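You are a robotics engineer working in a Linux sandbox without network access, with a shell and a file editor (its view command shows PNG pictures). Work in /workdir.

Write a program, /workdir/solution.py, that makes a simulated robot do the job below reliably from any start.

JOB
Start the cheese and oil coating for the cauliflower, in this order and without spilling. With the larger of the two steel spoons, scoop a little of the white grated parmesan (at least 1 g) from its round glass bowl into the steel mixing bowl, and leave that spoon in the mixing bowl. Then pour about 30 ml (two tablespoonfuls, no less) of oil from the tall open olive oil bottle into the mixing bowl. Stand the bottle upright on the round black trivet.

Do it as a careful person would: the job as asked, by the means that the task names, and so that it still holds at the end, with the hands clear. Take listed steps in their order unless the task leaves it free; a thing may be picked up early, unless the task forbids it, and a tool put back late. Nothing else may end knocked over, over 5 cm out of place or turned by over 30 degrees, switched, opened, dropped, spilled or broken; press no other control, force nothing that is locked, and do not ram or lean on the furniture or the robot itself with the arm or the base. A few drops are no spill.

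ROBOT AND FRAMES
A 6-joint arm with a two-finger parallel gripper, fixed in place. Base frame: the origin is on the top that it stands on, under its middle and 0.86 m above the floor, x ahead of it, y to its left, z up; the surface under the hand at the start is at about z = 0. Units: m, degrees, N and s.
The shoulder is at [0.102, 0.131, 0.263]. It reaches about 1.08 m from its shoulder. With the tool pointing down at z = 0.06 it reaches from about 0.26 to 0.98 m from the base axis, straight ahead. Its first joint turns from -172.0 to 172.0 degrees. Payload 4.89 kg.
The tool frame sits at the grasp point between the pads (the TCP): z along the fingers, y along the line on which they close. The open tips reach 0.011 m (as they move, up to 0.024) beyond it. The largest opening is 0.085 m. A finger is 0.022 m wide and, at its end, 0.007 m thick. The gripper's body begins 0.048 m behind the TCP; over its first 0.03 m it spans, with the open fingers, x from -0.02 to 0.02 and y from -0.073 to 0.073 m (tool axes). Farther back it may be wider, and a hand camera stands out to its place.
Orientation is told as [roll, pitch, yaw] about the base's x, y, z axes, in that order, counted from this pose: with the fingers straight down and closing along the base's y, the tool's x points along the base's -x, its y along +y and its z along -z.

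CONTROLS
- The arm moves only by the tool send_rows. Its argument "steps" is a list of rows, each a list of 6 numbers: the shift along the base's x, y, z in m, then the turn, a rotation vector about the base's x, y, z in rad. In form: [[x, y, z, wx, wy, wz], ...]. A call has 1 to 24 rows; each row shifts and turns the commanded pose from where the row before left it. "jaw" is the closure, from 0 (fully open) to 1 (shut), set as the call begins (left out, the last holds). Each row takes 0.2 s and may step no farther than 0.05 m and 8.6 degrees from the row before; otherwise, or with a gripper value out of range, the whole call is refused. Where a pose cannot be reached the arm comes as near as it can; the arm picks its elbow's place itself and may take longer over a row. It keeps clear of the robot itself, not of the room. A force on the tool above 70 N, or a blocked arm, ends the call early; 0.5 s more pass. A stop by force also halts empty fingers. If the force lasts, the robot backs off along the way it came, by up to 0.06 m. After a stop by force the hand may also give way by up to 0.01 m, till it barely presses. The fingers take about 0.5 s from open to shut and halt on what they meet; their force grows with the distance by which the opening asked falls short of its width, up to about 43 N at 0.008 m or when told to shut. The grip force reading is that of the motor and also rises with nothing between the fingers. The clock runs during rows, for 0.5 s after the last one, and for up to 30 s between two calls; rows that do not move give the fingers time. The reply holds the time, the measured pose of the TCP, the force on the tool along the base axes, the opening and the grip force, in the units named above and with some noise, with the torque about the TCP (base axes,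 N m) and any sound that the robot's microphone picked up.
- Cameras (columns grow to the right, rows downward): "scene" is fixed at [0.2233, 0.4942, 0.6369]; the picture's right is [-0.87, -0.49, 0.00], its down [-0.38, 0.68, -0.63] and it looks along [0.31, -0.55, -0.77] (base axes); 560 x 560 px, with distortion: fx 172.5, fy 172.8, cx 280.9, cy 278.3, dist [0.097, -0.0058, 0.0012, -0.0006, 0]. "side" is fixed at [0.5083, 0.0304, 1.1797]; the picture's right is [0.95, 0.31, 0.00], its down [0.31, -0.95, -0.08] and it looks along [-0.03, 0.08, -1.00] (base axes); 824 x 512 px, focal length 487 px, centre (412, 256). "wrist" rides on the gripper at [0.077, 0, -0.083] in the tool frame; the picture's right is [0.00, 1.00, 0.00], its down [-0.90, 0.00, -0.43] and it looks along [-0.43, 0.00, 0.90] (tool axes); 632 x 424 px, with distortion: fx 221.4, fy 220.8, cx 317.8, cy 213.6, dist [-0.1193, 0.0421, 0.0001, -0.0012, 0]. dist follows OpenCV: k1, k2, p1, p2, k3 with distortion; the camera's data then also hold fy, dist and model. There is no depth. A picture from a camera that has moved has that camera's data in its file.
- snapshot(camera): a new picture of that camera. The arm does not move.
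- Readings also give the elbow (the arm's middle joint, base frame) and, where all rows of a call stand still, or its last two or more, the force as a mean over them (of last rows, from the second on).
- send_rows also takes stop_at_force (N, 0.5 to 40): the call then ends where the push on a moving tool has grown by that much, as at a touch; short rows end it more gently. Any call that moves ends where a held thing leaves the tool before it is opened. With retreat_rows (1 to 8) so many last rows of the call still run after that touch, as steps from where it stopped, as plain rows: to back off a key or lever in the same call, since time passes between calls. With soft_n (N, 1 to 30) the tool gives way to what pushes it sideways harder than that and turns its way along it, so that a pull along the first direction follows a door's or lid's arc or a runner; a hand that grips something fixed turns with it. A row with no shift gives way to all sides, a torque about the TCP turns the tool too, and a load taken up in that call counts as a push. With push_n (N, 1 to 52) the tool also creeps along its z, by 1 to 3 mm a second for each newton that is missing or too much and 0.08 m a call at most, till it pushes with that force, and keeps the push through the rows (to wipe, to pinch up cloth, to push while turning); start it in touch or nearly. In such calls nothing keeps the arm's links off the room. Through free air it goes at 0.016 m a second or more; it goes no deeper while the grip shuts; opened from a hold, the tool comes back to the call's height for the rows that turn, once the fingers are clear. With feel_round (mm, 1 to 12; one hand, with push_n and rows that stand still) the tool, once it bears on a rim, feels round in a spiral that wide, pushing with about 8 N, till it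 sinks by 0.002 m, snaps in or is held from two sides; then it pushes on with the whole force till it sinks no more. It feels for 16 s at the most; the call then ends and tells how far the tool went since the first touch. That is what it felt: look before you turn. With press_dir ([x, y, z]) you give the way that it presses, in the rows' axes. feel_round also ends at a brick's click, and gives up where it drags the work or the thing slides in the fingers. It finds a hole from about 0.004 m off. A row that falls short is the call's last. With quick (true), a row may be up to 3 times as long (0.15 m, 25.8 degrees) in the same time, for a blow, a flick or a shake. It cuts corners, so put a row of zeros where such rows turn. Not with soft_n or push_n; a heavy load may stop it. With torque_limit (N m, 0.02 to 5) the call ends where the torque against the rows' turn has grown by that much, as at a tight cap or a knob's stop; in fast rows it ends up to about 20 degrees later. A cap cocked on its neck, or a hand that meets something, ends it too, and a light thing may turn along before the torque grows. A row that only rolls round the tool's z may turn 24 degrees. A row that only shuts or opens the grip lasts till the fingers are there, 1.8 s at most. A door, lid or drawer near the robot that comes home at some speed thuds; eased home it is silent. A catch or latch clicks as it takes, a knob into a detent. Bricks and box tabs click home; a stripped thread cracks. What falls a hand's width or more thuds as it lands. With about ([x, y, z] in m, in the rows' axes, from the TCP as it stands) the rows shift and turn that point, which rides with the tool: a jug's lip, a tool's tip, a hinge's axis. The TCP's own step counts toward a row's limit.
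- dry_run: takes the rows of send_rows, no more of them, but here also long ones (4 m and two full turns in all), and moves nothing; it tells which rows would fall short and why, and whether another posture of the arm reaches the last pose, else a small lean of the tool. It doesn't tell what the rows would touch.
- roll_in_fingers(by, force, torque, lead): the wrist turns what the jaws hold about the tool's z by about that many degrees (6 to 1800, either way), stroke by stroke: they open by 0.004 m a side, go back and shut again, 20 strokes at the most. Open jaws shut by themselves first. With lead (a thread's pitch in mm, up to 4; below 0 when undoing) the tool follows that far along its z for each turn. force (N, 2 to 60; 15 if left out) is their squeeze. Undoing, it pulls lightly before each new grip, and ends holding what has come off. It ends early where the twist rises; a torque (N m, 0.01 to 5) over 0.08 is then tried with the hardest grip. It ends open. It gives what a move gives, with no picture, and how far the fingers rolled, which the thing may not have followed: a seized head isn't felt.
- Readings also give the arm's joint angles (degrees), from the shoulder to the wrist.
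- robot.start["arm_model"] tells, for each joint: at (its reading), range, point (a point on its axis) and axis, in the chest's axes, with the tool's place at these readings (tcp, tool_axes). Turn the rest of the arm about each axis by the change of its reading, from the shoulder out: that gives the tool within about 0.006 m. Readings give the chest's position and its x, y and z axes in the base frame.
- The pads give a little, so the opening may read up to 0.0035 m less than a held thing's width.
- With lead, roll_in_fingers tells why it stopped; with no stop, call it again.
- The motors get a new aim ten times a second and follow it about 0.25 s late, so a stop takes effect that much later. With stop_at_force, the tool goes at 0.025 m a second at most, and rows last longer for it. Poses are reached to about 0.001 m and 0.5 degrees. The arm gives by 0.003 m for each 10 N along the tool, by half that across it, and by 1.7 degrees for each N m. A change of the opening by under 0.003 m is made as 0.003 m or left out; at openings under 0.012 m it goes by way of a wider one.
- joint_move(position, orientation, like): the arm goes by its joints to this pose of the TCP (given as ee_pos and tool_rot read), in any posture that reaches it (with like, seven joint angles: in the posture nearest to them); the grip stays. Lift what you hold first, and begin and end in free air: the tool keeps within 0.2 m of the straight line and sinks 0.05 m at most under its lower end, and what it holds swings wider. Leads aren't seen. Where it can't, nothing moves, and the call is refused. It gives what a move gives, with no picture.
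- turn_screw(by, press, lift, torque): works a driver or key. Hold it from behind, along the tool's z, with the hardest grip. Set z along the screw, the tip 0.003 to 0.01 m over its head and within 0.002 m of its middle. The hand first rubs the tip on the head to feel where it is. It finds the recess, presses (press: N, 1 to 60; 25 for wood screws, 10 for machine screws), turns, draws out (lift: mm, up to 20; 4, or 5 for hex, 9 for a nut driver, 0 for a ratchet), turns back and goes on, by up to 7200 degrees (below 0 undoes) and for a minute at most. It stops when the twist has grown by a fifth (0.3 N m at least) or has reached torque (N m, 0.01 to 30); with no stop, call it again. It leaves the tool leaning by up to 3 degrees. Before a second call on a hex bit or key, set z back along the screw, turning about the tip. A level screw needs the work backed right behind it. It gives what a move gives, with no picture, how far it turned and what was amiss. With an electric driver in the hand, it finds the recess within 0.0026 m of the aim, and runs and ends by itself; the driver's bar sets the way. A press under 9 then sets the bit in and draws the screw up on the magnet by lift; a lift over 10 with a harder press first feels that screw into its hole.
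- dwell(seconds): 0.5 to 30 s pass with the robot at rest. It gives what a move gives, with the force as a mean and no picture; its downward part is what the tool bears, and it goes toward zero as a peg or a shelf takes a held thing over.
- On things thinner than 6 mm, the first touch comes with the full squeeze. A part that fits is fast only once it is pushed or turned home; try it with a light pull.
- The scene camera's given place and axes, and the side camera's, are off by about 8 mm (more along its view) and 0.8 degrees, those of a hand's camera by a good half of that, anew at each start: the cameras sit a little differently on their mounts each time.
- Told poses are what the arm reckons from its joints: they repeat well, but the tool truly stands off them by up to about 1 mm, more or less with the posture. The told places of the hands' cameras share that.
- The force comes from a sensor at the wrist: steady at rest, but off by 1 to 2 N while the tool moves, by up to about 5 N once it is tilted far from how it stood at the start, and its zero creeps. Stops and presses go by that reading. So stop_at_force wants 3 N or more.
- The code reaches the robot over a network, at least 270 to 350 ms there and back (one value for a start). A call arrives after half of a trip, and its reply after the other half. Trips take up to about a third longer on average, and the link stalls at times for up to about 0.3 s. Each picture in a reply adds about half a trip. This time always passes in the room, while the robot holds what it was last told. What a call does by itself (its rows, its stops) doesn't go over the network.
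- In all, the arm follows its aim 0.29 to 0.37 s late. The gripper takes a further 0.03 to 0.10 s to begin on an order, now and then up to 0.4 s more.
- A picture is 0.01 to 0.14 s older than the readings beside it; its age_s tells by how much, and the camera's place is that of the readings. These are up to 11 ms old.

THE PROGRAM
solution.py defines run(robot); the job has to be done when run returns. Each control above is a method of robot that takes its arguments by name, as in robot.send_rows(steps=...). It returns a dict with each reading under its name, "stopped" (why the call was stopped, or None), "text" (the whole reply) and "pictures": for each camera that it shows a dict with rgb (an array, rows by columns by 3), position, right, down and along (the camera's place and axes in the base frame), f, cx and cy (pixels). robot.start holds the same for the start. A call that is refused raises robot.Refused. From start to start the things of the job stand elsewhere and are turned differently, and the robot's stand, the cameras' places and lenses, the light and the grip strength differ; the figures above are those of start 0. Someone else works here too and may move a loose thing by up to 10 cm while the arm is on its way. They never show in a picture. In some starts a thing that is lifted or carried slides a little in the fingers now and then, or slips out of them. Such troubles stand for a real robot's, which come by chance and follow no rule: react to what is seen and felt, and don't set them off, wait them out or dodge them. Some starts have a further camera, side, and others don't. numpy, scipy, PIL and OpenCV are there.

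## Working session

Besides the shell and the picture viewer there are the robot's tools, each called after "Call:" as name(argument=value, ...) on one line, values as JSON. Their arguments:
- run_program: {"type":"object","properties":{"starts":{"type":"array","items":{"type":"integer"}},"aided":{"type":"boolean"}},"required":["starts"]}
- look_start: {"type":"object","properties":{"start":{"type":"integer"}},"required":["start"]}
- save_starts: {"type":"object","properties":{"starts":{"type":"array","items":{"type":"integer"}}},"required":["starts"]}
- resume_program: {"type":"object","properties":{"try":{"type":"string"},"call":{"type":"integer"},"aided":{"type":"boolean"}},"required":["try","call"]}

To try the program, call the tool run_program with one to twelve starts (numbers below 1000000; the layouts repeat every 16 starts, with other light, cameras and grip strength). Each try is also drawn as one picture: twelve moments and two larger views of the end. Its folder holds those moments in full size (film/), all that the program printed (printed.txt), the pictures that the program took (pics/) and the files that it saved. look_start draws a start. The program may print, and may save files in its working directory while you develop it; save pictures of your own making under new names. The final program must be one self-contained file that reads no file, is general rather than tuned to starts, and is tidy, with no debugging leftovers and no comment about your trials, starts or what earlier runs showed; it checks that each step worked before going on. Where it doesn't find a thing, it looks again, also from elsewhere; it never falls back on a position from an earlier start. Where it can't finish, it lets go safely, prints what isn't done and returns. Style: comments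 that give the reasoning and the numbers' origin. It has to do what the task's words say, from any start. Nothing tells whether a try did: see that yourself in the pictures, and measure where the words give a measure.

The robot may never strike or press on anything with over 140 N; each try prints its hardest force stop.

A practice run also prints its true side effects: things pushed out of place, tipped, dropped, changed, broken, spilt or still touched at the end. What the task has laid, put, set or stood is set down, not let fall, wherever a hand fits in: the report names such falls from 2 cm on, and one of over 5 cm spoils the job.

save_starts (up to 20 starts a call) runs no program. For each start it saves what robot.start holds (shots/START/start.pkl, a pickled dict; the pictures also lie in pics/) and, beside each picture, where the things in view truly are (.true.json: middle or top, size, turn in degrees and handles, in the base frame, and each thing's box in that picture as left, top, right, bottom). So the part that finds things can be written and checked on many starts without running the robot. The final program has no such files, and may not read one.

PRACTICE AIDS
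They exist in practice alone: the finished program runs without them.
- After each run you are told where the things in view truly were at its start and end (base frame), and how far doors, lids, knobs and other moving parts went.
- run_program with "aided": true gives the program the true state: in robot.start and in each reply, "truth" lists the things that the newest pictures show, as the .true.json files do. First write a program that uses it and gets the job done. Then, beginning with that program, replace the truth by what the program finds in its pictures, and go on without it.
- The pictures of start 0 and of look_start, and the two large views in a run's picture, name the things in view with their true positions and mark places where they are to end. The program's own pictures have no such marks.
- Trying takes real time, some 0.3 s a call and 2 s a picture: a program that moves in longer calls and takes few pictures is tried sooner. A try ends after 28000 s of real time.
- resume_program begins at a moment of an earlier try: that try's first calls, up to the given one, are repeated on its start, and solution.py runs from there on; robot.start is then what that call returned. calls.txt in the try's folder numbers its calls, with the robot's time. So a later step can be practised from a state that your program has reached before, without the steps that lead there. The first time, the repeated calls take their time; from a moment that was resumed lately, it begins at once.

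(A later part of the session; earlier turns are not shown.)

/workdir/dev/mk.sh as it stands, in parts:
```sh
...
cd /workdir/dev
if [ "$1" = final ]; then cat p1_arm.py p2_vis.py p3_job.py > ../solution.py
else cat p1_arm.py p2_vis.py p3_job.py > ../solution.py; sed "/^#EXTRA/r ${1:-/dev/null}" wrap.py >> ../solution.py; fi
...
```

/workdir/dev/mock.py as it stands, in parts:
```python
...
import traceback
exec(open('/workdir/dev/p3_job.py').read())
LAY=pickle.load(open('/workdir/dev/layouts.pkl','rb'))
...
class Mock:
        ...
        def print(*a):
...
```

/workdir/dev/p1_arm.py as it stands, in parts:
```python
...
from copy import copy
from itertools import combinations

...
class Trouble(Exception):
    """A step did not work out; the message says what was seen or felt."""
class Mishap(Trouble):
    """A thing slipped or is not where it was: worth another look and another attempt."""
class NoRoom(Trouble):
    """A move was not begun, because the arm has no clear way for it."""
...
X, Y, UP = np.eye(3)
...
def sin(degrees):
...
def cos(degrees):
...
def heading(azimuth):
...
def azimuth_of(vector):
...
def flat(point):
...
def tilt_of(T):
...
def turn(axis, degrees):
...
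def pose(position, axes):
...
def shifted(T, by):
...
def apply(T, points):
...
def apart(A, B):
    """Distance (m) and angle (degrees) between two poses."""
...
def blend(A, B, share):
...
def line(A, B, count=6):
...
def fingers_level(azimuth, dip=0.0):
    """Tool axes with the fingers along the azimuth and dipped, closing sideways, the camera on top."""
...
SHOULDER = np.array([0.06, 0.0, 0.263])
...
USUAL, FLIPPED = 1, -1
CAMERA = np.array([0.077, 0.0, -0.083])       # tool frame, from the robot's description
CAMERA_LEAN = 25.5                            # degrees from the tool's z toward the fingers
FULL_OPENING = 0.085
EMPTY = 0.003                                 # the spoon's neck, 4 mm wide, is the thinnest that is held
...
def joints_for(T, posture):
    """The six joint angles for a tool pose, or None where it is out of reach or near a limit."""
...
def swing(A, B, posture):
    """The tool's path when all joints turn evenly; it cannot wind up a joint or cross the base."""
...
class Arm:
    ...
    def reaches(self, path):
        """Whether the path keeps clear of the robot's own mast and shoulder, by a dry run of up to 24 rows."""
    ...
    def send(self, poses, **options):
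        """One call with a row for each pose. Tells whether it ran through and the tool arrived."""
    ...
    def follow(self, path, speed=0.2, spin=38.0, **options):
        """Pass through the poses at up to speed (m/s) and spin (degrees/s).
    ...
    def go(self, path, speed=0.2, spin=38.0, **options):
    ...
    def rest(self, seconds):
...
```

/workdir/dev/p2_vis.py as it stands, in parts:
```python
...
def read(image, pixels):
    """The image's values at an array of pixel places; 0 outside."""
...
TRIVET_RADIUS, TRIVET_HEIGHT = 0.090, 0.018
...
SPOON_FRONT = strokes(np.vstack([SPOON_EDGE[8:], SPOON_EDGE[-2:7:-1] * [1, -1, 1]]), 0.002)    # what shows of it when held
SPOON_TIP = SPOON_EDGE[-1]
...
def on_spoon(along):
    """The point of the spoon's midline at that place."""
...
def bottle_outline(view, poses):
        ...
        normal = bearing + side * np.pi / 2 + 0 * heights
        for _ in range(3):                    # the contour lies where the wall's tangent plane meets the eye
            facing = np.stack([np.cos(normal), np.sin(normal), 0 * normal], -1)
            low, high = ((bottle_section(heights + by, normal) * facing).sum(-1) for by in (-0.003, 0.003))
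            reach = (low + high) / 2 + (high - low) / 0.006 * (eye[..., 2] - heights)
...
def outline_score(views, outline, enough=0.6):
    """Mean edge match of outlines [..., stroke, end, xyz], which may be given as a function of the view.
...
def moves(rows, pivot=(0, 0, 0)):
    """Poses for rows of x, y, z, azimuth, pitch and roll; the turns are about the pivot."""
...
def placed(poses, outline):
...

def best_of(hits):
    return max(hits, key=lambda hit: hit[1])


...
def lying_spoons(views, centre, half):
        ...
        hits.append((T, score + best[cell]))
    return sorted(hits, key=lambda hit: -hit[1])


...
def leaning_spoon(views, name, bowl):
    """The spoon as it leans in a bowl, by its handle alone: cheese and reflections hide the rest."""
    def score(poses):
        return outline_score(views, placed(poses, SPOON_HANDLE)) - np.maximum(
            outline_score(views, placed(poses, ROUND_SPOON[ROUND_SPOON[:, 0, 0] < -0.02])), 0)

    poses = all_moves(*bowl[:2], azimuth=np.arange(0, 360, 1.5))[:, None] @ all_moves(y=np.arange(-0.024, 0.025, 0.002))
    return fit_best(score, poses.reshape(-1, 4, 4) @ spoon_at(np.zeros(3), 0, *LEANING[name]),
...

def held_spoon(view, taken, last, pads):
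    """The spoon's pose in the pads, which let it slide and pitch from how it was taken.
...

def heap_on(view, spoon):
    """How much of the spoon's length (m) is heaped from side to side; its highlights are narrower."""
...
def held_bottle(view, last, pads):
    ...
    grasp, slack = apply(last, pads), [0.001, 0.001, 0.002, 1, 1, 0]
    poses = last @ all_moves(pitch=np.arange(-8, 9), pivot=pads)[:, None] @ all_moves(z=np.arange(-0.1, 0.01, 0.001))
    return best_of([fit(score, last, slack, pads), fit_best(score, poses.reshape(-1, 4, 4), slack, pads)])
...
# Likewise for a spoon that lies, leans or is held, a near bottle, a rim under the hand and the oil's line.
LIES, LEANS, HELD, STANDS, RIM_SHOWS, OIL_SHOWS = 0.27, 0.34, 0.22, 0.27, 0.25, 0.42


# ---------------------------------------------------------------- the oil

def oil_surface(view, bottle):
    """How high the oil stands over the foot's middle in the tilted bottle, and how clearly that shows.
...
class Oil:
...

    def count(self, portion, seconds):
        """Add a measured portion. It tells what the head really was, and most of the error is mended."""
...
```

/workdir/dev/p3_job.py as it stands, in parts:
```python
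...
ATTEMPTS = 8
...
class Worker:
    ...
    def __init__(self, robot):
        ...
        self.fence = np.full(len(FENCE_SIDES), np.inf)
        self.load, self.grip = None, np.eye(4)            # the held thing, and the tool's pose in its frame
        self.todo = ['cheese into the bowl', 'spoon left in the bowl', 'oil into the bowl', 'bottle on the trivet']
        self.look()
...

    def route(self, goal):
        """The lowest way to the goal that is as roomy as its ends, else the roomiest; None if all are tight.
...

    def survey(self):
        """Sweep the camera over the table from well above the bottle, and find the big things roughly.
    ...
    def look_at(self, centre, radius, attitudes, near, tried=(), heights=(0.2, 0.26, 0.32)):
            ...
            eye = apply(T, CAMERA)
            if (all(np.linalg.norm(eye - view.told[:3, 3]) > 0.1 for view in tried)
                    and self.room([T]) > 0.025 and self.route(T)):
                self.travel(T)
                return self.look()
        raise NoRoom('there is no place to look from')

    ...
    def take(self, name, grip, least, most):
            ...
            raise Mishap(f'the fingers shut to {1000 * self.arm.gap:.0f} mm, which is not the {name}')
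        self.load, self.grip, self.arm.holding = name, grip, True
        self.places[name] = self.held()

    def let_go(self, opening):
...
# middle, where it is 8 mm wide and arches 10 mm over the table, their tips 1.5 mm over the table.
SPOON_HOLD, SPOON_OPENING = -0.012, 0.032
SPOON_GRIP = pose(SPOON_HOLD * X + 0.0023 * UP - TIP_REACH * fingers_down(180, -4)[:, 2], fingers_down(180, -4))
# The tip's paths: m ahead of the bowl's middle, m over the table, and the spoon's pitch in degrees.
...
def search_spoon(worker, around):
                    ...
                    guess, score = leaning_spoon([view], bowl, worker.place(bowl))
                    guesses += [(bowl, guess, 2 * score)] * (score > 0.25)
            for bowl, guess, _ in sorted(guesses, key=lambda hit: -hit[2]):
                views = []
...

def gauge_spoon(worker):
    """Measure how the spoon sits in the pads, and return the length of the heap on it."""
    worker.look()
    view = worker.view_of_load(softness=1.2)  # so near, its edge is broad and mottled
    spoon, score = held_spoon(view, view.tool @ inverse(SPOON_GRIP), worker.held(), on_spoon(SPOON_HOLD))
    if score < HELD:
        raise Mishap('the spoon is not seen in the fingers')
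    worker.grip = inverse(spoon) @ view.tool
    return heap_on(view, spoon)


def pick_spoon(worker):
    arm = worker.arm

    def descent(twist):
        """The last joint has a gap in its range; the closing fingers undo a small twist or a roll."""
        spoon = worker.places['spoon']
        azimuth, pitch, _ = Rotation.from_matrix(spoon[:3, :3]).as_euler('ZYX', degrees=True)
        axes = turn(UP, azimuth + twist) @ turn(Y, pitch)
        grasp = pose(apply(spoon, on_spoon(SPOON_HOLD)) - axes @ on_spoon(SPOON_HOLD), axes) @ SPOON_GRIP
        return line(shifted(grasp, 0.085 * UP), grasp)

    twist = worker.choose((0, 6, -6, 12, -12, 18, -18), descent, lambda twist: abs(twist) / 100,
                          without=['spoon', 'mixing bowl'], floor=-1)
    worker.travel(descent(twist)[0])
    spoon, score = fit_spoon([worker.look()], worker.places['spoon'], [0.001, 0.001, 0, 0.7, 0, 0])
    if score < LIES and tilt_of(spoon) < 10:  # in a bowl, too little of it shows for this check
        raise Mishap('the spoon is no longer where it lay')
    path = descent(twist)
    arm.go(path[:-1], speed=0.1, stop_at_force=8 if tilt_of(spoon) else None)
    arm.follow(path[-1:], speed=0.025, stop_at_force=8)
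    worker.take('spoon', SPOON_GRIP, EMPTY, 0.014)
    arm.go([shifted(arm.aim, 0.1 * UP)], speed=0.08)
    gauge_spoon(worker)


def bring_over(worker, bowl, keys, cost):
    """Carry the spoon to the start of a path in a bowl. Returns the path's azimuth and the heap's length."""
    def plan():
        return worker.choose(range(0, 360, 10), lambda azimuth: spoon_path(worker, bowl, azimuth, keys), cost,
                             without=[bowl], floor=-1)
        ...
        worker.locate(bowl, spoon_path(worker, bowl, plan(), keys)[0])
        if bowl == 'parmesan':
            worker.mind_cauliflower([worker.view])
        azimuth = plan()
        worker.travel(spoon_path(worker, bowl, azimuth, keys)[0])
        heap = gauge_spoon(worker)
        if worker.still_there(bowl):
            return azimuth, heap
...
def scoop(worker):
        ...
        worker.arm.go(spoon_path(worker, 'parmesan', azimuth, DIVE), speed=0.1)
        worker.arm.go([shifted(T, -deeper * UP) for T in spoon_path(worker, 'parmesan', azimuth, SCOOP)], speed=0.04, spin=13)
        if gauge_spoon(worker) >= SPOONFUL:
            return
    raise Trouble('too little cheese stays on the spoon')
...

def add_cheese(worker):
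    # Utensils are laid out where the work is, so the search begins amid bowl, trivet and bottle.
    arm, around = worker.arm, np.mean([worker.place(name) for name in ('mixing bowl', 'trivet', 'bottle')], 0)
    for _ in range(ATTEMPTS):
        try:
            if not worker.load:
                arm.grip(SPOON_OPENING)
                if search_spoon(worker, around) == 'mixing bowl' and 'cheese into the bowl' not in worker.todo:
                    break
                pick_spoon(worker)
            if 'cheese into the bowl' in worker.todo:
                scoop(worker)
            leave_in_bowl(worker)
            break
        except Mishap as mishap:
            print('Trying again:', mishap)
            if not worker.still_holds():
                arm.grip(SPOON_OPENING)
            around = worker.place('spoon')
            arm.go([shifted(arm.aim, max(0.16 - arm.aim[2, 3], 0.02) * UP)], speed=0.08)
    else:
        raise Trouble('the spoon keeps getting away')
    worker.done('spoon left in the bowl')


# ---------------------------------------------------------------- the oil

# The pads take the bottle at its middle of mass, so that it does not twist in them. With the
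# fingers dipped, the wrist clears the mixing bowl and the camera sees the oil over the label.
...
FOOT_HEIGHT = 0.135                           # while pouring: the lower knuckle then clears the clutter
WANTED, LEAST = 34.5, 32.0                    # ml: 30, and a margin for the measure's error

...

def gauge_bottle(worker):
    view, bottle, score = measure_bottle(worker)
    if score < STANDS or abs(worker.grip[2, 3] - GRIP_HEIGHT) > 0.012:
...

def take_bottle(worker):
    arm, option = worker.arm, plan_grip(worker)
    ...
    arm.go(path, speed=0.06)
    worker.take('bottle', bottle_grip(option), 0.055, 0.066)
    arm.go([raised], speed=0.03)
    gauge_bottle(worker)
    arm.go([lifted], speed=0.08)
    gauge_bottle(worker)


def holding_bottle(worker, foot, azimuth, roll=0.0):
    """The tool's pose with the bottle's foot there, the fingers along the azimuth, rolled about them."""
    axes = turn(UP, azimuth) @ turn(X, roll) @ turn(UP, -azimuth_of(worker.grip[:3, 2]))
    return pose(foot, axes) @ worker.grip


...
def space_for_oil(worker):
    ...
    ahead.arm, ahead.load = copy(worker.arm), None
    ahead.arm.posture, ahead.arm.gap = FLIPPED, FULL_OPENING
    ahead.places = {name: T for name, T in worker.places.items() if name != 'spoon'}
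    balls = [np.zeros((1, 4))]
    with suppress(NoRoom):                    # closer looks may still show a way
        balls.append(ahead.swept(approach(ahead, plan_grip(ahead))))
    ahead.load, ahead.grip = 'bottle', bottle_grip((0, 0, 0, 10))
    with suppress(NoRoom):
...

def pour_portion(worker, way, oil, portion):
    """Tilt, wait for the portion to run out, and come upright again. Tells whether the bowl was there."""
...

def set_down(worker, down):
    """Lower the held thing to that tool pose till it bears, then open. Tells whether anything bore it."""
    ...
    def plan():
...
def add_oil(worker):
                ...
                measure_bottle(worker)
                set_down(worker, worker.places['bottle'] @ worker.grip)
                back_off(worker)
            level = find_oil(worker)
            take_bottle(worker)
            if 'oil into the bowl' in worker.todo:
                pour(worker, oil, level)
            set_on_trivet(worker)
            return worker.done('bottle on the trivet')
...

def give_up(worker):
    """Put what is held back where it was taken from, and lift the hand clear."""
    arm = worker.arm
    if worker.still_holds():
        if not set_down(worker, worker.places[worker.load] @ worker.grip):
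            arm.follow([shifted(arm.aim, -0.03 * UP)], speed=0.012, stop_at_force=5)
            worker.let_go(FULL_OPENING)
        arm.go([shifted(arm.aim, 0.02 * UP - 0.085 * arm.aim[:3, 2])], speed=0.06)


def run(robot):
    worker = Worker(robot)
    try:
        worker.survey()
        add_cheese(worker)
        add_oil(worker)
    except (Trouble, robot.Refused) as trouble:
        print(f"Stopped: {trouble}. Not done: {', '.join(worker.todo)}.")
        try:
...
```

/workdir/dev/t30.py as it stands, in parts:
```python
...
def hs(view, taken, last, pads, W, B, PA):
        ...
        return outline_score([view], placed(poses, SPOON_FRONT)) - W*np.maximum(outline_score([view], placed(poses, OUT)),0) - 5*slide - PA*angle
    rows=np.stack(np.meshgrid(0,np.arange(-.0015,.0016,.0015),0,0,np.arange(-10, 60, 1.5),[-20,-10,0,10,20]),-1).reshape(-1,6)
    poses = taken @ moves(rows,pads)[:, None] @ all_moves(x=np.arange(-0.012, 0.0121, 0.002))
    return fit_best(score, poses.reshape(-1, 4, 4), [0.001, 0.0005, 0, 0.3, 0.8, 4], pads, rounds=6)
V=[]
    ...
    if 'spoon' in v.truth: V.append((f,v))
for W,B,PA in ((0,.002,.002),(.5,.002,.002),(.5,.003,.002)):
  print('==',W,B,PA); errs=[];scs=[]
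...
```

```bash
cd /workdir/dev; sed -n '/INJECTED/,$p' ../runs/015_start214/log.txt | grep -v "travel\|choose" | cut -c1-150 | head -50; sed -i 's/\[-20,-10,0,10,20\]/0/; s/0.3, 0.8, 4\]/0.3, 0.8, 0]/; s/np.arange(-.0015,.0016,.0015)/np.arange(-.002,.0021,.001)/; s/((0,.002,.002),(.5,.002,.002),(.5,.003,.002))/((0,.002,.002),(.5,.002,.002),(1,.0015,.002))/' t30.py; python3 t30.py
```

```text
   >>> INJECTED DROP pick_spoon 1
#29 pick_spoon send_3 t=72.2 real=150 p=[0.6062, 0.0161, 0.1267] q=[-10, 23, 0, 113, 135, 93, -70] F=[0.16, 0.48, -1.31] gap=0.026  
#30 pick_spoon send_3 t=74.1 real=154 p=[0.6061, 0.0161, 0.1266] q=[-10, 23, 0, 113, 135, 93, -70] F=[0.17, 0.48, -1.25] gap=0.0  
PRINT Trying again: injected
#31 still_holds send_5 t=76.1 real=158 p=[0.6062, 0.0161, 0.1266] q=[-10, 23, 0, 113, 135, 93, -70] F=[0.16, 0.46, -1.23] gap=0.0  
#32 grip send_2 t=77.7 real=160 p=[0.6061, 0.0161, 0.1266] q=[-10, 23, 0, 113, 135, 93, -70] F=[0.15, 0.47, -1.25] gap=0.032  
#33 add_cheese send_5 t=79.7 real=163 p=[0.6061, 0.0159, 0.1601] q=[-10, 19, 0, 111, 130, 93, -70] F=[0.0, -0.3, -0.3] gap=0.032  
#34 grip send_2 t=81.3 real=166 p=[0.6062, 0.0159, 0.1601] q=[-10, 19, 0, 111, 130, 93, -70] F=[0.03, -0.34, -0.61] gap=0.032  
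#36 snap ['search_spoon', 'add_cheese']
    lying_spoons 0.89 [0.602 0.008 0.   ] err=[0 0 0] yaw -132/-133.0 pitch,roll 0,0/14 cpu 1.6
    lying_spoons 0.55 [0.576 0.25  0.   ] err=[-26 242   0] yaw 80/-133.0 pitch,roll 0,0/14 cpu 1.6
#38 snap ['search_spoon', 'add_cheese']
#40 snap ['search_spoon', 'add_cheese']
    spoon_in_space 0.38 [ 0.6    0.01  -0.004] err=[ 0  0 -4] yaw -133/-133.0 pitch,roll 0,-14/14 cpu 1.3
#42 snap ['pick_spoon', 'add_cheese']
    fit_spoon 0.47 [ 0.598  0.01  -0.004] err=[-2  0 -4] yaw -133/-133.0 pitch,roll 0,-14/14 cpu 0.1
#43 pick_spoon send_6 t=100.9 real=199 p=[0.612, 0.0179, 0.0396] q=[-10, 33, 0, 113, 145, 92, -58] F=[0.4, -0.5, 0.0] gap=0.032  
#44 pick_spoon send_6 t=103.1 real=201 p=[0.612, 0.0183, 0.0235] q=[-10, 35, 0, 113, 148, 92, -58] F=[-0.5, 0.2, 2.9] gap=0.032  
#45 grip send_2 t=105.2 real=205 p=[0.6123, 0.0186, 0.0246] q=[-10, 35, 0, 113, 147, 93, -58] F=[-0.83, 0.57, 5.06] gap=0.0088  
#46 pick_spoon send_9 t=108.0 real=210 p=[0.6117, 0.0187, 0.1229] q=[-10, 24, 0, 111, 134, 93, -58] F=[0.2, 0.0, -1.2] gap=0.0088  
#47 snap ['gauge_spoon', 'pick_spoon']
    held_spoon 0.34 [0.601 0.009 0.094] err=[-3 -1 -5] yaw -131/-134.0 pitch,roll 17,0/14 cpu 0.5
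    heap_on 0.0
#49 snap ['locate', 'bring_over']
    find parmesan 0.29 [0.194 0.34  0.   ] err=[1 0 0] yaw 0/0.0 pitch,roll 0,0/0 cpu 0.1
    find_cauliflower 0.68 [0.089 0.313 0.   ] err=[ 44 -13   1] yaw 0/0.0 pitch,roll 0,0/0 cpu 0.0
#51 snap ['gauge_spoon', 'bring_over']
    held_spoon 0.34 [0.231 0.276 0.086] err=[-3  4 -5] yaw 119/116.0 pitch,roll 2,0/22 cpu 0.5
    heap_on 0.0
    fit_rim 0.44 [0.192 0.34  0.   ] err=[-1  0  0] yaw 0/0.0 pitch,roll 0,0/0 cpu 0.0
#52 scoop send_11 t=122.5 real=242 p=[0.2292, 0.2746, 0.1381] q=[55, 6, 0, 137, 128, 118, 118] F=[-0.9, 0.1, 0.3] gap=0.0088  
#53 scoop send_16 t=126.8 real=253 p=[0.228, 0.2765, 0.0791] q=[35, 7, 0, 150, 157, 92, 95] F=[0.0, 0.0, -0.7] gap=0.0088  
#54 scoop send_16 t=131.0 real=262 p=[0.2408, 0.2548, 0.1103] q=[9, -6, 0, 155, 141, 68, 67] F=[-0.1, 1.1, -1.4] gap=0.0088  
#55 snap ['gauge_spoon', 'scoop']
    held_spoon 0.31 [0.229 0.274 0.087] err=[-3  2 -4] yaw 120/118.0 pitch,roll -0,0/24 cpu 0.5
    heap_on 0.0
#57 snap ['locate', 'bring_over']
    find parmesan 0.28 [0.197 0.34  0.   ] err=[4 0 0] yaw 0/0.0 pitch,roll 0,0/0 cpu 0.1
    find_cauliflower 0.60 [0.09  0.312 0.   ] err=[ 45 -14   1] yaw 0/0.0 pitch,roll 0,0/0 cpu 0.0
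PRINT Trying again: the held thing slipped out of the fingers
#59 still_holds send_5 t=144.1 real=297 p=[0.2589, 0.415, 0.1102] q=[47, 23, 0, 112, 113, 90, -2] F=[-0.06, -0.06, -0.81] gap=0.0028  
   !!MOVED parmesan bowl [0.193, 0.34, 0.022] [0.195, 0.34, 0.022]
#60 grip send_2 t=145.7 real=310 p=[0.2589, 0.415, 0.1102] q=[47, 23, 0, 112, 113, 90, -2] F=[-0.08, -0.07, -0.42] gap=0.032  
#61 add_cheese send_6 t=148.0 real=320 p=[0.259, 0.4152, 0.1611] q=[47, 18, 0, 110, 106, 90, -2] F=[-1.0, 0.4, -0.9] gap=0.032  
#62 grip send_2 t=149.4 real=324 p=[0.259, 0.4152, 0.1609] q=[47, 18, 0, 110, 106, 90, -2] F=[-0.72, 0.21, -0.99] gap=0.032  
#64 snap ['search_spoon', 'add_cheese']
    lying_spoons 0.47 [0.576 0.159 0.   ] err=[ 349 -224  -32] yaw 98/-138.0 pitch,roll 0,0/15 cpu 1.4
    lying_spoons 0.45 [0.573 0.268 0.   ] err=[ 346 -115  -32] yaw -99/-138.0 pitch,roll 0,0/15 cpu 1.4
    leaning_spoon 0.43 [0.239 0.395 0.034] err=[10 10  2] yaw -137/-138.0 pitch,roll 18,0/15 cpu 0.6
Traceback (most recent call last):
== 0 0.002 0.002
208/v029_gaug 0.42 err[-3  3  9] ypr -166,33,0/-167.0,30 turned 33.6 0.6s
208/v035_gaug 0.25 err[ 2  3 18] ypr 110,-10,0/109.0,30 turned 9.7 0.6s
208/v039_gaug 0.06 err[-11  33 -24] ypr 110,26,-0/-72.0,99 turned 5.3 0.6s
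209/v036_gaug 0.42 err[1 2 2] ypr 70,10,-0/70.0,6 turned 11.9 0.6s
213/v044_gaug 0.49 err[ 0  0 -1] ypr -81,-0,-0/-81.0,5 turned 3.0 0.6s
214/v047_gaug 0.34 err[-3 -1 -6] ypr -132,15,0/-134.0,14 turned 14.7 0.6s
214/v051_gaug 0.29 err[-1  1  0] ypr 119,-25,-0/116.0,22 turned 8.3 0.6s
mean err 1.88 score pct [0.25 0.35 0.48]
== 0.5 0.002 0.002
208/v029_gaug 0.41 err[-3  3  9] ypr -167,33,0/-167.0,30 turned 33.4 0.6s
208/v035_gaug 0.21 err[-3  2 15] ypr 110,5,0/109.0,30 turned 4.6 0.6s
208/v039_gaug 0.06 err[-11  33 -24] ypr 110,27,-0/-72.0,99 turned 5.7 0.6s
209/v036_gaug 0.36 err[0 1 3] ypr 69,7,-0/70.0,6 turned 9.5 0.6s
210/v038_gaug 0.29 err[1 4 2] ypr 70,-7,0/70.0,1 turned 6.1 0.6s
213/v044_gaug 0.49 err[-1 -1 -1] ypr -81,0,-0/-81.0,5 turned 2.8 0.6s
214/v047_gaug 0.30 err[-2 -1 -5] ypr -133,13,-0/-134.0,14 turned 12.9 0.6s
214/v051_gaug 0.31 err[-2  3 -4] ypr 120,-7,-0/116.0,22 turned 10.2 0.6s
214/v055_gaug 0.28 err[-3  1 -5] ypr 119,-1,0/118.0,24 turned 17.2 0.6s
mean err 2.68 score pct [0.21 0.31 0.44]
== 1 0.0015 0.002
208/v029_gaug 0.32 err[-2  2  9] ypr -167,33,-0/-167.0,30 turned 32.7 0.6s
208/v035_gaug 0.17 err[ 0  8 18] ypr 110,-6,0/109.0,30 turned 6.4 0.6s
208/v039_gaug 0.05 err[-10  26 -18] ypr 110,16,-0/-72.0,99 turned 5.1 0.7s
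210/v034_gaug 0.26 err[1 0 0] ypr 70,-2,0/70.0,1 turned 1.5 0.6s
210/v038_gaug 0.26 err[-1  0  1] ypr 70,-3,-0/70.0,1 turned 2.7 0.6s
211/v039_gaug 0.27 err[-1  0 -1] ypr -100,0,-0/-100.0,2 turned 1.9 0.6s
213/v044_gaug 0.43 err[-1  0 -1] ypr -81,-1,-0/-81.0,5 turned 3.6 0.6s
214/v047_gaug 0.25 err[-2  0 -5] ypr -132,12,0/-134.0,14 turned 12.1 0.6s
214/v051_gaug 0.29 err[-3  3 -4] ypr 120,-7,-0/116.0,22 turned 9.2 0.6s
214/v055_gaug 0.26 err[-3  2 -5] ypr 119,-2,0/118.0,24 turned 16.7 0.6s
mean err 2.65 score pct [0.17 0.27 0.4 ]
```

```bash
cd /workdir/dev; cat > ed.py <<'E'
def sub(s,a,b):
    assert s.count(a)==1,(s.count(a),a); return s.replace(a,b)
def cut(s,a,b,new=''):
    assert s.count(a)==1,(s.count(a),a)
    i=s.index(a); j=s.index(b,i) if b else len(s); return s[:i]+new+s[j:]
E
python3 - <<'E'
from ed import *
s=open('p2_vis.py').read()
s=cut(s,"def held_spoon","def heap_on",'''def strayed(poses, last, pads):
    """How far the point between the pads has slid along the thing's x axis since the last pose (m)."""
    return np.abs(np.einsum('ni,ni->n', poses[:, :3, 0], apply(last, pads) - poses[:, :3, 3]) - pads[0])


def held_spoon(view, taken, last, pads):
    """The spoon's pose in the pads, which let it slide and pitch from how it was taken.

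    Its mirror images and the rims under it offer false edges, so a pose near the last one is preferred.
    """
    def score(poses):
        angle = np.degrees(np.arccos(np.clip(poses[:, :3, 0] @ last[:3, 0], -1, 1)))
        return outline_score([view], placed(poses, SPOON_FRONT)) - 5 * strayed(poses, last, pads) - 0.002 * angle

    pitches = all_moves(y=np.arange(-0.002, 0.0021, 0.001), pitch=np.arange(-10, 60, 1.5), pivot=pads)
    poses = taken @ pitches[:, None] @ all_moves(x=np.arange(-0.014, 0.015, 0.002))
    return fit_best(score, poses.reshape(-1, 4, 4), [0.001, 0.0005, 0, 0.3, 0.8, 0], pads, rounds=6)


''')
s=cut(s,"    def score(poses):\n        return bottle_score([view], poses) - 10","    poses = last @ all_moves(pitch",'''    def score(poses):
        return bottle_score([view], poses) - 10 * strayed(poses, last, pads)

    slack = [0.001, 0.001, 0.002, 1, 1, 0]
''')
s=sub(s,"0.27, 0.34, 0.22, 0.27, 0.25, 0.42","0.27, 0.34, 0.24, 0.27, 0.25, 0.42")
open('p2_vis.py','w').write(s)

s=open('p3_job.py').read()
s=sub(s,'''        self.load, self.grip = None, np.eye(4)            # the held thing, and the tool's pose in its frame
''','''        self.load, self.homes = None, {}                  # the held thing, and where each thing was first taken
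        self.grip = self.first_grip = np.eye(4)           # the tool's pose in its frame, now and when it was taken
''')
s=cut(s,"    def route(self","    def survey",'''    def route(self, goal, onward=()):
        """The lowest way to the goal that is as roomy as its ends, else the roomiest; None if all are tight.

        Evenly turning joints need not keep a load level, so ways that tip it by 10 degrees more are out.
        The arm must also be able to go on from there through the onward poses.
        """
        start, routes = self.arm.aim, []
        wanted = min(self.room([start]), self.room([goal]), ROOMY) - 0.005
        for height, inward in ((0, 0), (0.2, 0), (0.28, 0), (0.36, 0), (0.44, 0), (0.3, 0.12), (0.44, 0.12)):
            if height == 0 or inward or height > min(start[2, 3], goal[2, 3]):
                up, over = (shifted(T, max(height - T[2, 3], 0) * UP - inward * flat(T[:3, 3])) for T in (start, goal))
                path = line(start, up)[1:] + swing(up, over, self.arm.posture)[1:] + line(over, goal)[1:]
                tilts = [tilt_of(T @ inverse(self.grip)) for T in path]
                gap = -1 if self.load and max(tilts) > max(tilts[0], tilts[-1]) + 10 else self.room(path)
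                if gap > max(min(wanted, 0), -1):
                    routes.append((path, min(gap, max(wanted, 0))))
        return next((path for path, _ in ranked(routes)[:3] if self.arm.reaches([*path, *onward])), None)

    def travel(self, goal):
        path = self.route(goal)
        if path is None:
            raise NoRoom('there is no clear way for the arm')
        self.arm.go(path, speed=0.15 if self.load else 0.22)

    def choose(self, options, path_of, cost=lambda option: 0, **rules):
        """The option whose path has most room, less its cost; 100 degrees of joint travel cost 0.01 m."""
        merits = []
        for option in options:
            path = path_of(option)
            gap = self.room(path, **rules)
            if gap > -0.01:                   # balls and cylinders are at least that much too big
                travel = np.abs(joints_for(path[0], self.arm.posture) - self.arm.joints).max()
                merits.append((option, min(gap, 0.035) - 1e-4 * travel - cost(option)))
        for option, _ in ranked(merits):
            path = path_of(option)
            if self.route(path[0], path):
                return option
        raise NoRoom('no pose of the arm has room for the next move')

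''')
s=sub(s,'''            if (all(np.linalg.norm(eye - view.told[:3, 3]) > 0.1 for view in tried)
                    and self.room([T]) > 0.025 and self.route(T)):
                self.travel(T)
                return self.look()
''','''            if all(np.linalg.norm(eye - view.told[:3, 3]) > 0.1 for view in tried) and self.room([T]) > 0.025:
                with suppress(NoRoom):
                    self.travel(T)
                    return self.look()
''')
s=sub(s,'''        self.load, self.grip, self.arm.holding = name, grip, True
        self.places[name] = self.held()
''','''        self.load, self.grip, self.first_grip, self.arm.holding = name, grip, grip, True
        self.homes.setdefault(name, self.held())
''')
s=sub(s,'''                    guesses += [(bowl, guess, 2 * score)] * (score > 0.25)
''','''                    if score > 0.7 * LEANS:
                        guesses.append((bowl, guess, 2 * score))
''')
s=sub(s,"for bowl, guess, _ in sorted(guesses, key=lambda hit: -hit[2]):","for bowl, guess, _ in ranked(guesses):")
s=cut(s,"def gauge_spoon","def bring_over",'''def gauge_spoon(worker):
    """Measure in the last picture how the spoon sits in the pads, and return the length of the heap on it.

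    To scoop, its tip must be known to a few millimetres, which it is only while it sits as it was taken.
    """
    view = worker.view_of_load(softness=1.2)  # so near, its edge is broad and mottled
    spoon, score = held_spoon(view, view.tool @ inverse(worker.first_grip), view.tool @ inverse(worker.grip), PADS)
    if score < HELD:
        raise Mishap('the spoon is not seen in the fingers')
    worker.grip, heap = inverse(spoon) @ view.tool, heap_on(view, spoon)
    if 'cheese into the bowl' in worker.todo and heap < 0.7 * SPOONFUL and apart(worker.grip, worker.first_grip)[1] > 8:
        raise Mishap('the spoon has turned in the fingers')
    return heap


def pick_spoon(worker):
    arm, spoon = worker.arm, worker.places['spoon']
    roll = Rotation.from_matrix(spoon[:3, :3]).as_euler('ZYX', degrees=True)[2]
    grip = moves(np.array([[0, 0, 0, 0, 0, -roll]]), PADS)[0] @ SPOON_GRIP        # a roll stays in the pads

    def descent(twist):
        """The last joint has a gap in its range; the closing fingers undo a small twist."""
        grasp = all_moves(azimuth=twist, pivot=apply(spoon, PADS))[0] @ spoon @ grip
        return line(shifted(grasp, 0.085 * UP), grasp)

    twist = worker.choose((0, 6, -6, 12, -12, 18, -18), descent, lambda twist: abs(twist) / 100,
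                          without=['spoon', 'mixing bowl'], floor=-1)
    worker.travel(descent(twist)[0])
    if spoon[2, 3] < 0.01:                    # in a bowl, too little of it shows for this check
        spoon, score = fit_spoon([worker.look()], spoon, [0.001, 0.001, 0, 0.7, 0, 0])
        if score < LIES:
            raise Mishap('the spoon is no longer where it lay')
    path = descent(twist)
    if arm.follow(path[:-1], speed=0.1, stop_at_force=8 if spoon[2, 3] > 0.01 else None):
        arm.follow(path[-1:], speed=0.025, stop_at_force=8)
    worker.take('spoon', grip, EMPTY, 0.014)
    arm.go([shifted(arm.aim, 0.1 * UP)], speed=0.08)
    worker.look()
    gauge_spoon(worker)


def lay_spoon(worker):
    """Lay the spoon where it first lay. The pads swing down round its tip, which levels one that hangs."""
    down, reach = worker.homes['spoon'] @ SPOON_GRIP, SPOON_TIP[0] - PADS[0]
    path = [shifted(down, reach * ((1 - cos(angle)) * worker.homes['spoon'][:3, 0] + sin(angle) * UP) + 0.002 * UP)
            for angle in range(90, -1, -10)]
    worker.travel(shifted(path[0], 0.06 * UP))
    worker.arm.go(path[:1], speed=0.08)
    worker.arm.holding = False
    worker.arm.follow(path, stop_at_force=10)
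    worker.grip = SPOON_GRIP
    worker.let_go(SPOON_OPENING)


''')
s=sub(s,'''        if bowl == 'parmesan':
            worker.mind_cauliflower([worker.view])
        azimuth = plan()
        worker.travel(spoon_path(worker, bowl, azimuth, keys)[0])
        heap = gauge_spoon(worker)
''','''        gauge_spoon(worker)
        if bowl == 'parmesan':
            worker.mind_cauliflower([worker.view])
        azimuth = plan()
        worker.travel(spoon_path(worker, bowl, azimuth, keys)[0])
        worker.look()
        heap = gauge_spoon(worker)
''')
s=sub(s,'''speed=0.04, spin=13)
        if gauge_spoon''','''speed=0.04, spin=13)
        worker.look()
        if gauge_spoon''')
s=sub(s,'''    for _ in range(3):
        if gauge_spoon(worker) < 0.3''','''    for _ in range(3):
        worker.look()
        if gauge_spoon(worker) < 0.3''')
s=sub(s,'''SPOON_HOLD, SPOON_OPENING = -0.012, 0.032
SPOON_GRIP = pose(SPOON_HOLD * X + 0.0023''','''PADS, SPOON_OPENING = on_spoon(-0.012), 0.032
SPOON_GRIP = pose(flat(PADS) + 0.0023''')
s=cut(s,"def add_cheese","\n\n# ---------------------------------------------------------------- the oil",'''def add_cheese(worker):
    # Utensils are laid out where the work is, so the search begins amid bowl, trivet and bottle.
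    arm, around = worker.arm, np.mean([worker.place(name) for name in ('mixing bowl', 'trivet', 'bottle')], 0)
    for _ in range(ATTEMPTS):
        try:
            if not worker.load:
                arm.grip(SPOON_OPENING)
                if search_spoon(worker, around) == 'mixing bowl' and 'cheese into the bowl' not in worker.todo:
                    break
                pick_spoon(worker)
            if 'cheese into the bowl' in worker.todo:
                scoop(worker)
            leave_in_bowl(worker)
            break
        except Mishap as mishap:
            print('Trying again:', mishap)
            if worker.still_holds() and 'cheese into the bowl' in worker.todo:
                lay_spoon(worker)
            if not worker.load:
                arm.grip(SPOON_OPENING)
            around = worker.place('spoon')
            arm.go([shifted(arm.aim, max(0.16 - arm.aim[2, 3], 0.02) * UP)], speed=0.08)
    else:
        raise Trouble('the spoon keeps getting away')
    worker.done('spoon left in the bowl')
''')
# ---- oil
s=cut(s,"# The pads take the bottle at","def take_bottle",'''# The pads take the bottle at its middle of mass, so that it does not twist in them; they can bear
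# it 20 mm off. With the fingers dipped, the wrist clears the mixing bowl.
GRIP_HEIGHT, SLIDE = 0.12, 0.02
FOOT_HEIGHT = 0.135                           # while pouring: the lower knuckle then clears the clutter
SAFE_TILT = 74                                # oil that reaches the shoulder begins to run at 80 degrees
WANTED, LEAST = 34.5, 32.0                    # ml: 30, and a margin for the measure's error


def search_bottle(worker):
    """Views from the left, the right and the middle give the bottle's place and how it is turned."""
    for attempt in range(3):
        views, radial = [], azimuth_of(worker.place('bottle') - SHOULDER)
        for aside in (40, -40, 0):
            for share, distance in product((1, 0.75, 0.5, 0.25), (0.43 + 0.05 * attempt, 0.5 + 0.05 * attempt)):
                axes = fingers_level(radial + share * aside, 50 - CAMERA_LEAN)
                sight = cos(50) * heading(radial + share * aside) - sin(50) * UP
                T = pose(worker.place('bottle') + 0.1 * UP - distance * sight - axes @ CAMERA, axes)
                if worker.room([T]) > 0.025 and worker.route(T):
                    worker.travel(T)
                    views.append(worker.look())
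                    break
        bottle, score = find_bottle(views, worker.place('bottle'), SEARCH + 0.06 * attempt) if views else (None, 0)
        if score > FINDERS['bottle'][1]:
            on_trivet = np.linalg.norm(bottle[:3, 3] - worker.place('trivet')) < TRIVET_RADIUS
            worker.places['bottle'] = shifted(bottle, on_trivet * TRIVET_HEIGHT * UP)
            return
    raise Trouble('no upright bottle was found')


def measure_bottle(worker):
    """Measure how the bottle sits in the pads. Tells whether it shows there, and is fit to be carried on."""
    worker.look()
    view = worker.view_of_load(softness=1.2)
    bottle, score = held_bottle(view, worker.held(), worker.grip[:3, 3])
    worker.grip = inverse(bottle) @ view.tool
    return score > STANDS and abs(worker.grip[2, 3] - GRIP_HEIGHT) < SLIDE


def check_bottle(worker):
    if not measure_bottle(worker):
        raise Mishap('the bottle has slid in the fingers')


def bottle_grip(short=0.0, dip=10):
    """The held bottle's x axis is taken along the fingers, as its four faces are alike in shape."""
    return pose(GRIP_HEIGHT * UP - short * X, fingers_level(0, dip))


def approach(worker, option):
    """The tool's way to the bottle, from 0.15 m off, and on up with it."""
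    face, askew, short, dip = option
    grasp = worker.places['bottle'] @ pose(np.zeros(3), turn(UP, face + askew)) @ bottle_grip(short, dip)
    back = -flat(grasp[:3, 2])
    return [shifted(grasp, 0.11 * UP + 0.15 * back), *line(shifted(grasp, 0.03 * UP + 0.085 * back), grasp, 4),
            shifted(grasp, 0.02 * UP), shifted(grasp, 0.11 * UP + 0.03 * back)]


def plan_grip(worker):
    """Which face the hand comes to, how far askew, how far short of the axis it stops, and its dip.

    The last three help at the edge of the arm's reach; the closing pads then turn the bottle square.
    """
    options = [(face, askew, short, dip) for face in (0, 90, 180, 270) for askew in range(-28, 29, 7)
               for short, dip in ((0, 10), (0.012, 10), (0.012, 0))]
    return worker.choose(options, lambda option: approach(worker, option),
                         lambda option: abs(option[1]) / 700 + option[2] - option[3] / 500, without=['bottle'])


''')
s=sub(s,'''    worker.take('bottle', bottle_grip(option), 0.055, 0.066)
    arm.go([raised], speed=0.03)
    gauge_bottle(worker)
    arm.go([lifted], speed=0.08)
    gauge_bottle(worker)
''','''    worker.take('bottle', bottle_grip(*option[2:]), 0.055, 0.066)
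    arm.go([raised], speed=0.03)
    check_bottle(worker)
    arm.go([lifted], speed=0.08)
    check_bottle(worker)
''')
s=sub(s,'''    axes = turn(UP, azimuth) @ turn(X, roll) @ turn(UP, -azimuth_of(worker.grip[:3, 2]))
    return pose(foot, axes) @ worker.grip
''','''    return pose(foot, turn(UP, azimuth) @ turn(X, roll)) @ worker.grip
''')
s=sub(s,'''    ahead.arm.posture, ahead.arm.gap = FLIPPED, FULL_OPENING
''','''    ahead.arm.posture, ahead.arm.gap = FLIPPED, FULL_OPENING
    ahead.route = lambda goal, onward: True   # the way there depends on where the arm will then be
''')
s=sub(s,"'bottle', bottle_grip((0, 0, 0, 10))","'bottle', bottle_grip()")
s=cut(s,"def pour_portion","def set_down",'''def gauge_oil(worker, oil, prints=None):
    """The ml in the tilted bottle. Given the prints of an earlier gauging, its error is the same as then."""
    worker.arm.rest(SETTLE)
    if prints is None:
        check_bottle(worker)
    else:
        worker.look()
    view = worker.view_of_load()
    if prints is not None:
        worker.grip = inverse(track_bottle(view, worker.held(), worker.grip[:3, 3], prints)[0]) @ view.tool
    surface, score = oil_surface(view, worker.held())
    if score < OIL_SHOWS:
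        raise Mishap("the oil's surface does not show")
    return oil.volume(worker.held()[2, :3], surface)


def pour_portions(worker, way, oil):
    """Pour in portions and gauge after each, always in one pose, 5 degrees short of where the flow begins."""
    arm = worker.arm
    arm.go(tilting(worker, way, np.linspace(0, SAFE_TILT, 10)), speed=0.15, spin=25)
    start = oil.tilt_for(gauge_oil(worker, oil), 0) - 5
    arm.go(tilting(worker, way, np.linspace(SAFE_TILT, start, 3)), spin=6)
    ready, volume = arm.aim, gauge_oil(worker, oil)
    prints = contour_prints(worker.view_of_load(), worker.held()[None])
    for _ in range(ATTEMPTS):
        if oil.poured >= LEAST or not worker.still_there('mixing bowl'):
            return
        # One call times the flow exactly. Tilting in and out adds 0.5 s to its rows of standing still.
        still = int(np.clip(round((oil.seconds_for(min(WANTED - oil.poured, 20)) - 0.5) / 0.2), 0, 14))
        ramp = [blend(ready, tilting(worker, way, [oil.tilt_for(volume, oil.HEAD)])[0], share) for share in (0.15, 0.4, 0.7, 0.9, 1)]
        expected = oil.portion_in(0.2 * still + 0.5)
        oil.poured += expected                # this stands if the gauging comes to nothing
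        if not arm.send(ramp + ramp[-1:] * still + ramp[-2::-1] + [ready]):
            raise Trouble('the arm did not follow the pour')
        before, volume = volume, gauge_oil(worker, oil, prints)
        oil.mend(before - volume, expected)
        if abs(worker.grip[2, 3] - GRIP_HEIGHT) > SLIDE and oil.poured < LEAST:
            raise Mishap('the bottle has slid in the fingers')


def pour(worker, oil):
    arm = worker.arm
    for _ in range(3):
        way = come_to_pour(worker)
        try:
            pour_portions(worker, way, oil)
        finally:                              # whatever happened, the bottle comes upright
            arm.holding = False
            arm.go(tilting(worker, way, np.linspace(tilt_of(worker.held()), 0, 10)), speed=0.15, spin=25)
            arm.holding = True
        if oil.poured >= LEAST:
            return
    raise Trouble(f'only {oil.poured:.0f} ml of oil ran out')


''')
s=sub(s,"WANTED, LEAST = 34.5, 32.0 ","SETTLE = 3.0                                  # s till the oil lies still\nWANTED, LEAST = 34.5, 32.0 ")
s=sub(s,'''        gauge_bottle(worker)
        if set_down''','''        check_bottle(worker)
        if set_down''')
s=sub(s,'''                set_down(worker, worker.places['bottle'] @ worker.grip)
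                back_off(worker)
            level = find_oil(worker)
            take_bottle(worker)
            if 'oil into the bowl' in worker.todo:
                pour(worker, oil, level)
''','''                set_down(worker, worker.homes['bottle'] @ worker.grip)
                back_off(worker)
            search_bottle(worker)
            take_bottle(worker)
            if oil.poured < LEAST:
                pour(worker, oil)
            worker.done('oil into the bowl')
''')
s=cut(s,"def give_up","def run(robot)",'''def give_up(worker):
    """Put what is held back where it was taken from, or else straight down, and lift the hand clear."""
    arm = worker.arm
    if not worker.still_holds():
        return
    with suppress(Trouble):
        if worker.load == 'spoon':
            lay_spoon(worker)
        else:
            set_down(worker, worker.homes['bottle'] @ worker.grip)
    if worker.load:
        arm.holding = False
        arm.follow([shifted(arm.aim, -arm.aim[2, 3] * UP)], speed=0.025, stop_at_force=4)
        worker.let_go(min(arm.gap + 0.024, FULL_OPENING))
    arm.go([shifted(arm.aim, 0.02 * UP - 0.085 * arm.aim[:3, 2])], speed=0.06)


''')
open('p3_job.py','w').write(s)

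s=open('p2_vis.py').read()
s=sub(s,'''def best_of(hits):
    return max(hits, key=lambda hit: hit[1])
''','''def ranked(hits):
    """Tuples that end in a score, best first; equal ones keep their order."""
    return sorted(hits, key=lambda hit: -hit[-1])


def best_of(hits):
    return ranked(hits)[0]
''')
s=sub(s,"    return sorted(hits, key=lambda hit: -hit[1])\n","    return ranked(hits)\n")
s=cut(s,"    def count(self",None,'''    def portion_in(self, seconds):
        return self.HEAD - 1 / (1 / self.HEAD + self.RATE * seconds)

    def mend(self, measured, expected):
        """Put a measured portion in place of the expected one, and mend most of the error in the head."""
        self.poured += measured - expected
        self.clinging += 0.7 * self.HEAD * (1 - np.sqrt(max(measured, 0) / expected))
''')
open('p2_vis.py','w').write(s)
s=open('p1_arm.py').read()
s=sub(s,"from itertools import combinations","from itertools import combinations, product")
open('p1_arm.py','w').write(s)
E
grep -n "places\['bottle'\]\|SPOON_HOLD\|gauge_bottle\|find_oil" p3_job.py; cat mock.py | head -70
```

```text
456:            worker.places['bottle'] = shifted(bottle, on_trivet * TRIVET_HEIGHT * UP)
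483:    grasp = worker.places['bottle'] @ pose(np.zeros(3), turn(UP, face + askew)) @ bottle_grip(short, dip)
504:        bottle, score = fit_bottle([worker.look()], worker.places['bottle'], [0.002, 0.002, 0, 1, 0, 0])
507:        worker.places['bottle'] = bottle
661:    stands = fit_bottle([worker.look()], worker.places['bottle'], [0.002, 0.002, 0.002, 1, 0, 0])[1] > STANDS
"""kinematic mock: tests planning only"""
from lib import *
import traceback
exec(open('/workdir/dev/p3_job.py').read())
LAY=pickle.load(open('/workdir/dev/layouts.pkl','rb'))
PIC=pickle.load(open(sorted(glob.glob(DIRS[0]+'/v*survey.pkl'))[0],'rb'))['pictures']['wrist']
NAMES={'mixing bowl':'small mixing bowl','parmesan':'parmesan bowl','trivet':'trivet','bottle':'olive oil bottle','spoon':'spoon','cauliflower':'cauliflower'}
class Mock:
    class Refused(Exception): pass
    def __init__(s):
        s.T=pose([.5128,-.004,.3993],TOOL_AT_ZERO); s.post=USUAL; s.gap=.085; s.t=0; s.n=0; s.minroom=(9,''); s.start=s.rep(); s.start['pictures']=s.snapshot()['pictures']
    def rep(s):
        q=joints_for(s.T,s.post)
        if q is None: print('   NOIK at end',s.T[:3,3]); q=s.q
        s.q=q
        return dict(ee_pos=s.T[:3,3].tolist(),tool_rot=Rotation.from_matrix(s.T[:3,:3]@TOOL_AT_ZERO.T).as_euler('xyz',degrees=True).tolist(),finger_gap=s.gap,stopped=None,time=s.t,**{'joint angles':np.insert(q,2,0),'mean force':[0,0,0]})
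    def send_rows(s,steps,jaw=None,**k):
        assert 1<=len(steps)<=24,len(steps)
        if jaw is not None: s.gap=(1-jaw)*.085 if jaw<1 else (.008 if s.post==USUAL else .061)
        for r in steps:
            r=np.array(r); assert np.linalg.norm(r[:3])<=.05 and np.degrees(np.linalg.norm(r[3:]))<=8.6,r
            s.T=pose(s.T[:3,3]+r[:3],Rotation.from_rotvec(r[3:]).as_matrix()@s.T[:3,:3])
            if joints_for(s.T,s.post) is None: print('   noik',s.T[:3,3])
        s.t+=.2*len(steps)+.9; s.n+=1
        return dict(s.rep(),stopped='touch' if k.get('stop_at_force')==5 else None)
    def dwell(s,seconds): s.t+=seconds+.8; return s.rep()
    def joint_move(s,position,orientation,like):
        s.T=pose(position,Rotation.from_euler('xyz',orientation,degrees=True).as_matrix()@TOOL_AT_ZERO); s.post=USUAL if like[5]>0 else FLIPPED; s.t+=5; return s.rep()
    def snapshot(s,camera=None):
        R=s.T[:3,:3]; p=dict(PIC); a=CAMERA_LEAN; s.t+=.6
        p.update(position=apply(s.T,CAMERA),right=R@Y,down=R@[-cos(a),0,-sin(a)],along=R@[-sin(a),0,cos(a)])
        return {'pictures':{'wrist':p}}
def setup(L,rng=None):
    global calibrate,find_cauliflower,lying_spoons,fit_spoon,fit_bottle,find_bottle,facing_label,oil_level,heap_on,TR,LEVEL,held_spoon,spoon_in_space,leaning_spoon,fit_rim
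    TR={n:standing(L[m]['centre'],L[m].get('yaw',0)) for n,m in NAMES.items()}
    if rng is not None:
        for _ in range(100):
            n=rng.choice(list(NAMES)[:5]); P=shifted(TR[n],rng.uniform(.04,.1)*heading(rng.uniform(0,360)))
            if all(np.linalg.norm(P[:3,3]-TR[o][:3,3])>SIZES[n][0]+SIZES[o][0]+.01 for o in TR if o!=n) and np.linalg.norm(P[:3,3])>.24+SIZES[n][0]: TR[n]=P; print('  moved',n,P[:2,3]); break
    calibrate=lambda v,m:500
    for n in FINDERS: FINDERS[n]=((lambda n:lambda v,c,h:(TR[n],1.))(n),FINDERS[n][1])
    find_bottle=FINDERS['bottle'][0]
    find_cauliflower=lambda v,c,h:(TR['cauliflower'],1); lying_spoons=lambda v,c,h:[(TR['spoon'],1)]
    fit_spoon=fit_bottle=lambda v,s,*a,**k:(s,1.); facing_label=lambda v,b:b; heap_on=lambda v,s:.02 if tilt_of(s)<30 else 0; held_spoon=lambda v,t,l,p:(l,1.); spoon_in_space=lambda v,g,f:(g,1.); fit_rim=lambda v,n,c,**k:(standing(c),1.); leaning_spoon=lambda v,n,c:(W.places.get('spoon',TR['spoon']),float('spoon' in W.places))
    oil_level=lambda s,lo,hi:((lo+hi)/2,1)
_choose,_travel,_vant=Worker.choose,Worker.travel,Worker.look_at
OUT=[]
def choose(s,options,path_of,cost=lambda o:0,**r):
    try: o=_choose(s,options,path_of,cost,**r)
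    except NoRoom:
        G=sorted(((s.room(path_of(o),**r),o) for o in options),key=lambda x:-x[0])[:3]
        for g,o in G:
            path=path_of(o)
            if g==-1: _print('     unreachable'); break
            B=np.vstack([np.vstack([links(joints_for(T,s.arm.posture))[1],carried(T,hand_balls(s.arm.gap))]+([carried(T@inverse(s.grip),WRAPS[s.load])] if s.load else [])) for T in path]); n=len(B)//len(path)
            P=s.posts(r.get('without',())); C=[(min(clearance(b[None],[p],-9) for b in B),p) for p in P]; c,p=min(C,key=lambda x:x[0]); i=np.argmin([clearance(b[None],[p],-9) for b in B])
            _print('     best',np.round(o,2),'%.3f'%g,'post',np.round(p,2),'%.3f'%c,'step %d ball %d'%(i//n,i%n),'fence %.3f'%np.min(s.fence-B[:,:3]@FENCE_SIDES.T-B[:,3:]),'floor %.3f'%np.min(B[:,2]-B[:,3]))
        raise
    OUT.append('%s%s:%d'%(sys._getframe(2).f_code.co_name[:5],(np.round(o).astype(int) if np.size(o)<2 else ','.join('%.2g'%x if abs(x)<1 else '%d'%x for x in o)),1000*s.room(path_of(o),**r))); return o
def travel(s,g):
    global W
    W=s; p=s.route(g); gap=s.room(p) if p else -9
    if gap<.02: OUT.append('T(%s)%d'%(sys._getframe(1).f_code.co_name[:7],1000*gap))
    _travel(s,g)
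def vant(s,c,r,att,near,*a,**k):
    v=_vant(s,c,r,att,near,*a,**k); OUT.append('v%d/%d'%tuple(np.array(apart(s.arm.aim,near))*[100,1])); return v
Worker.choose,Worker.travel,Worker.look_at=choose,travel,vant
_print=print
if __name__=='__main__':
    seed=(int(sys.argv[1]) or None) if len(sys.argv)>1 else None
```

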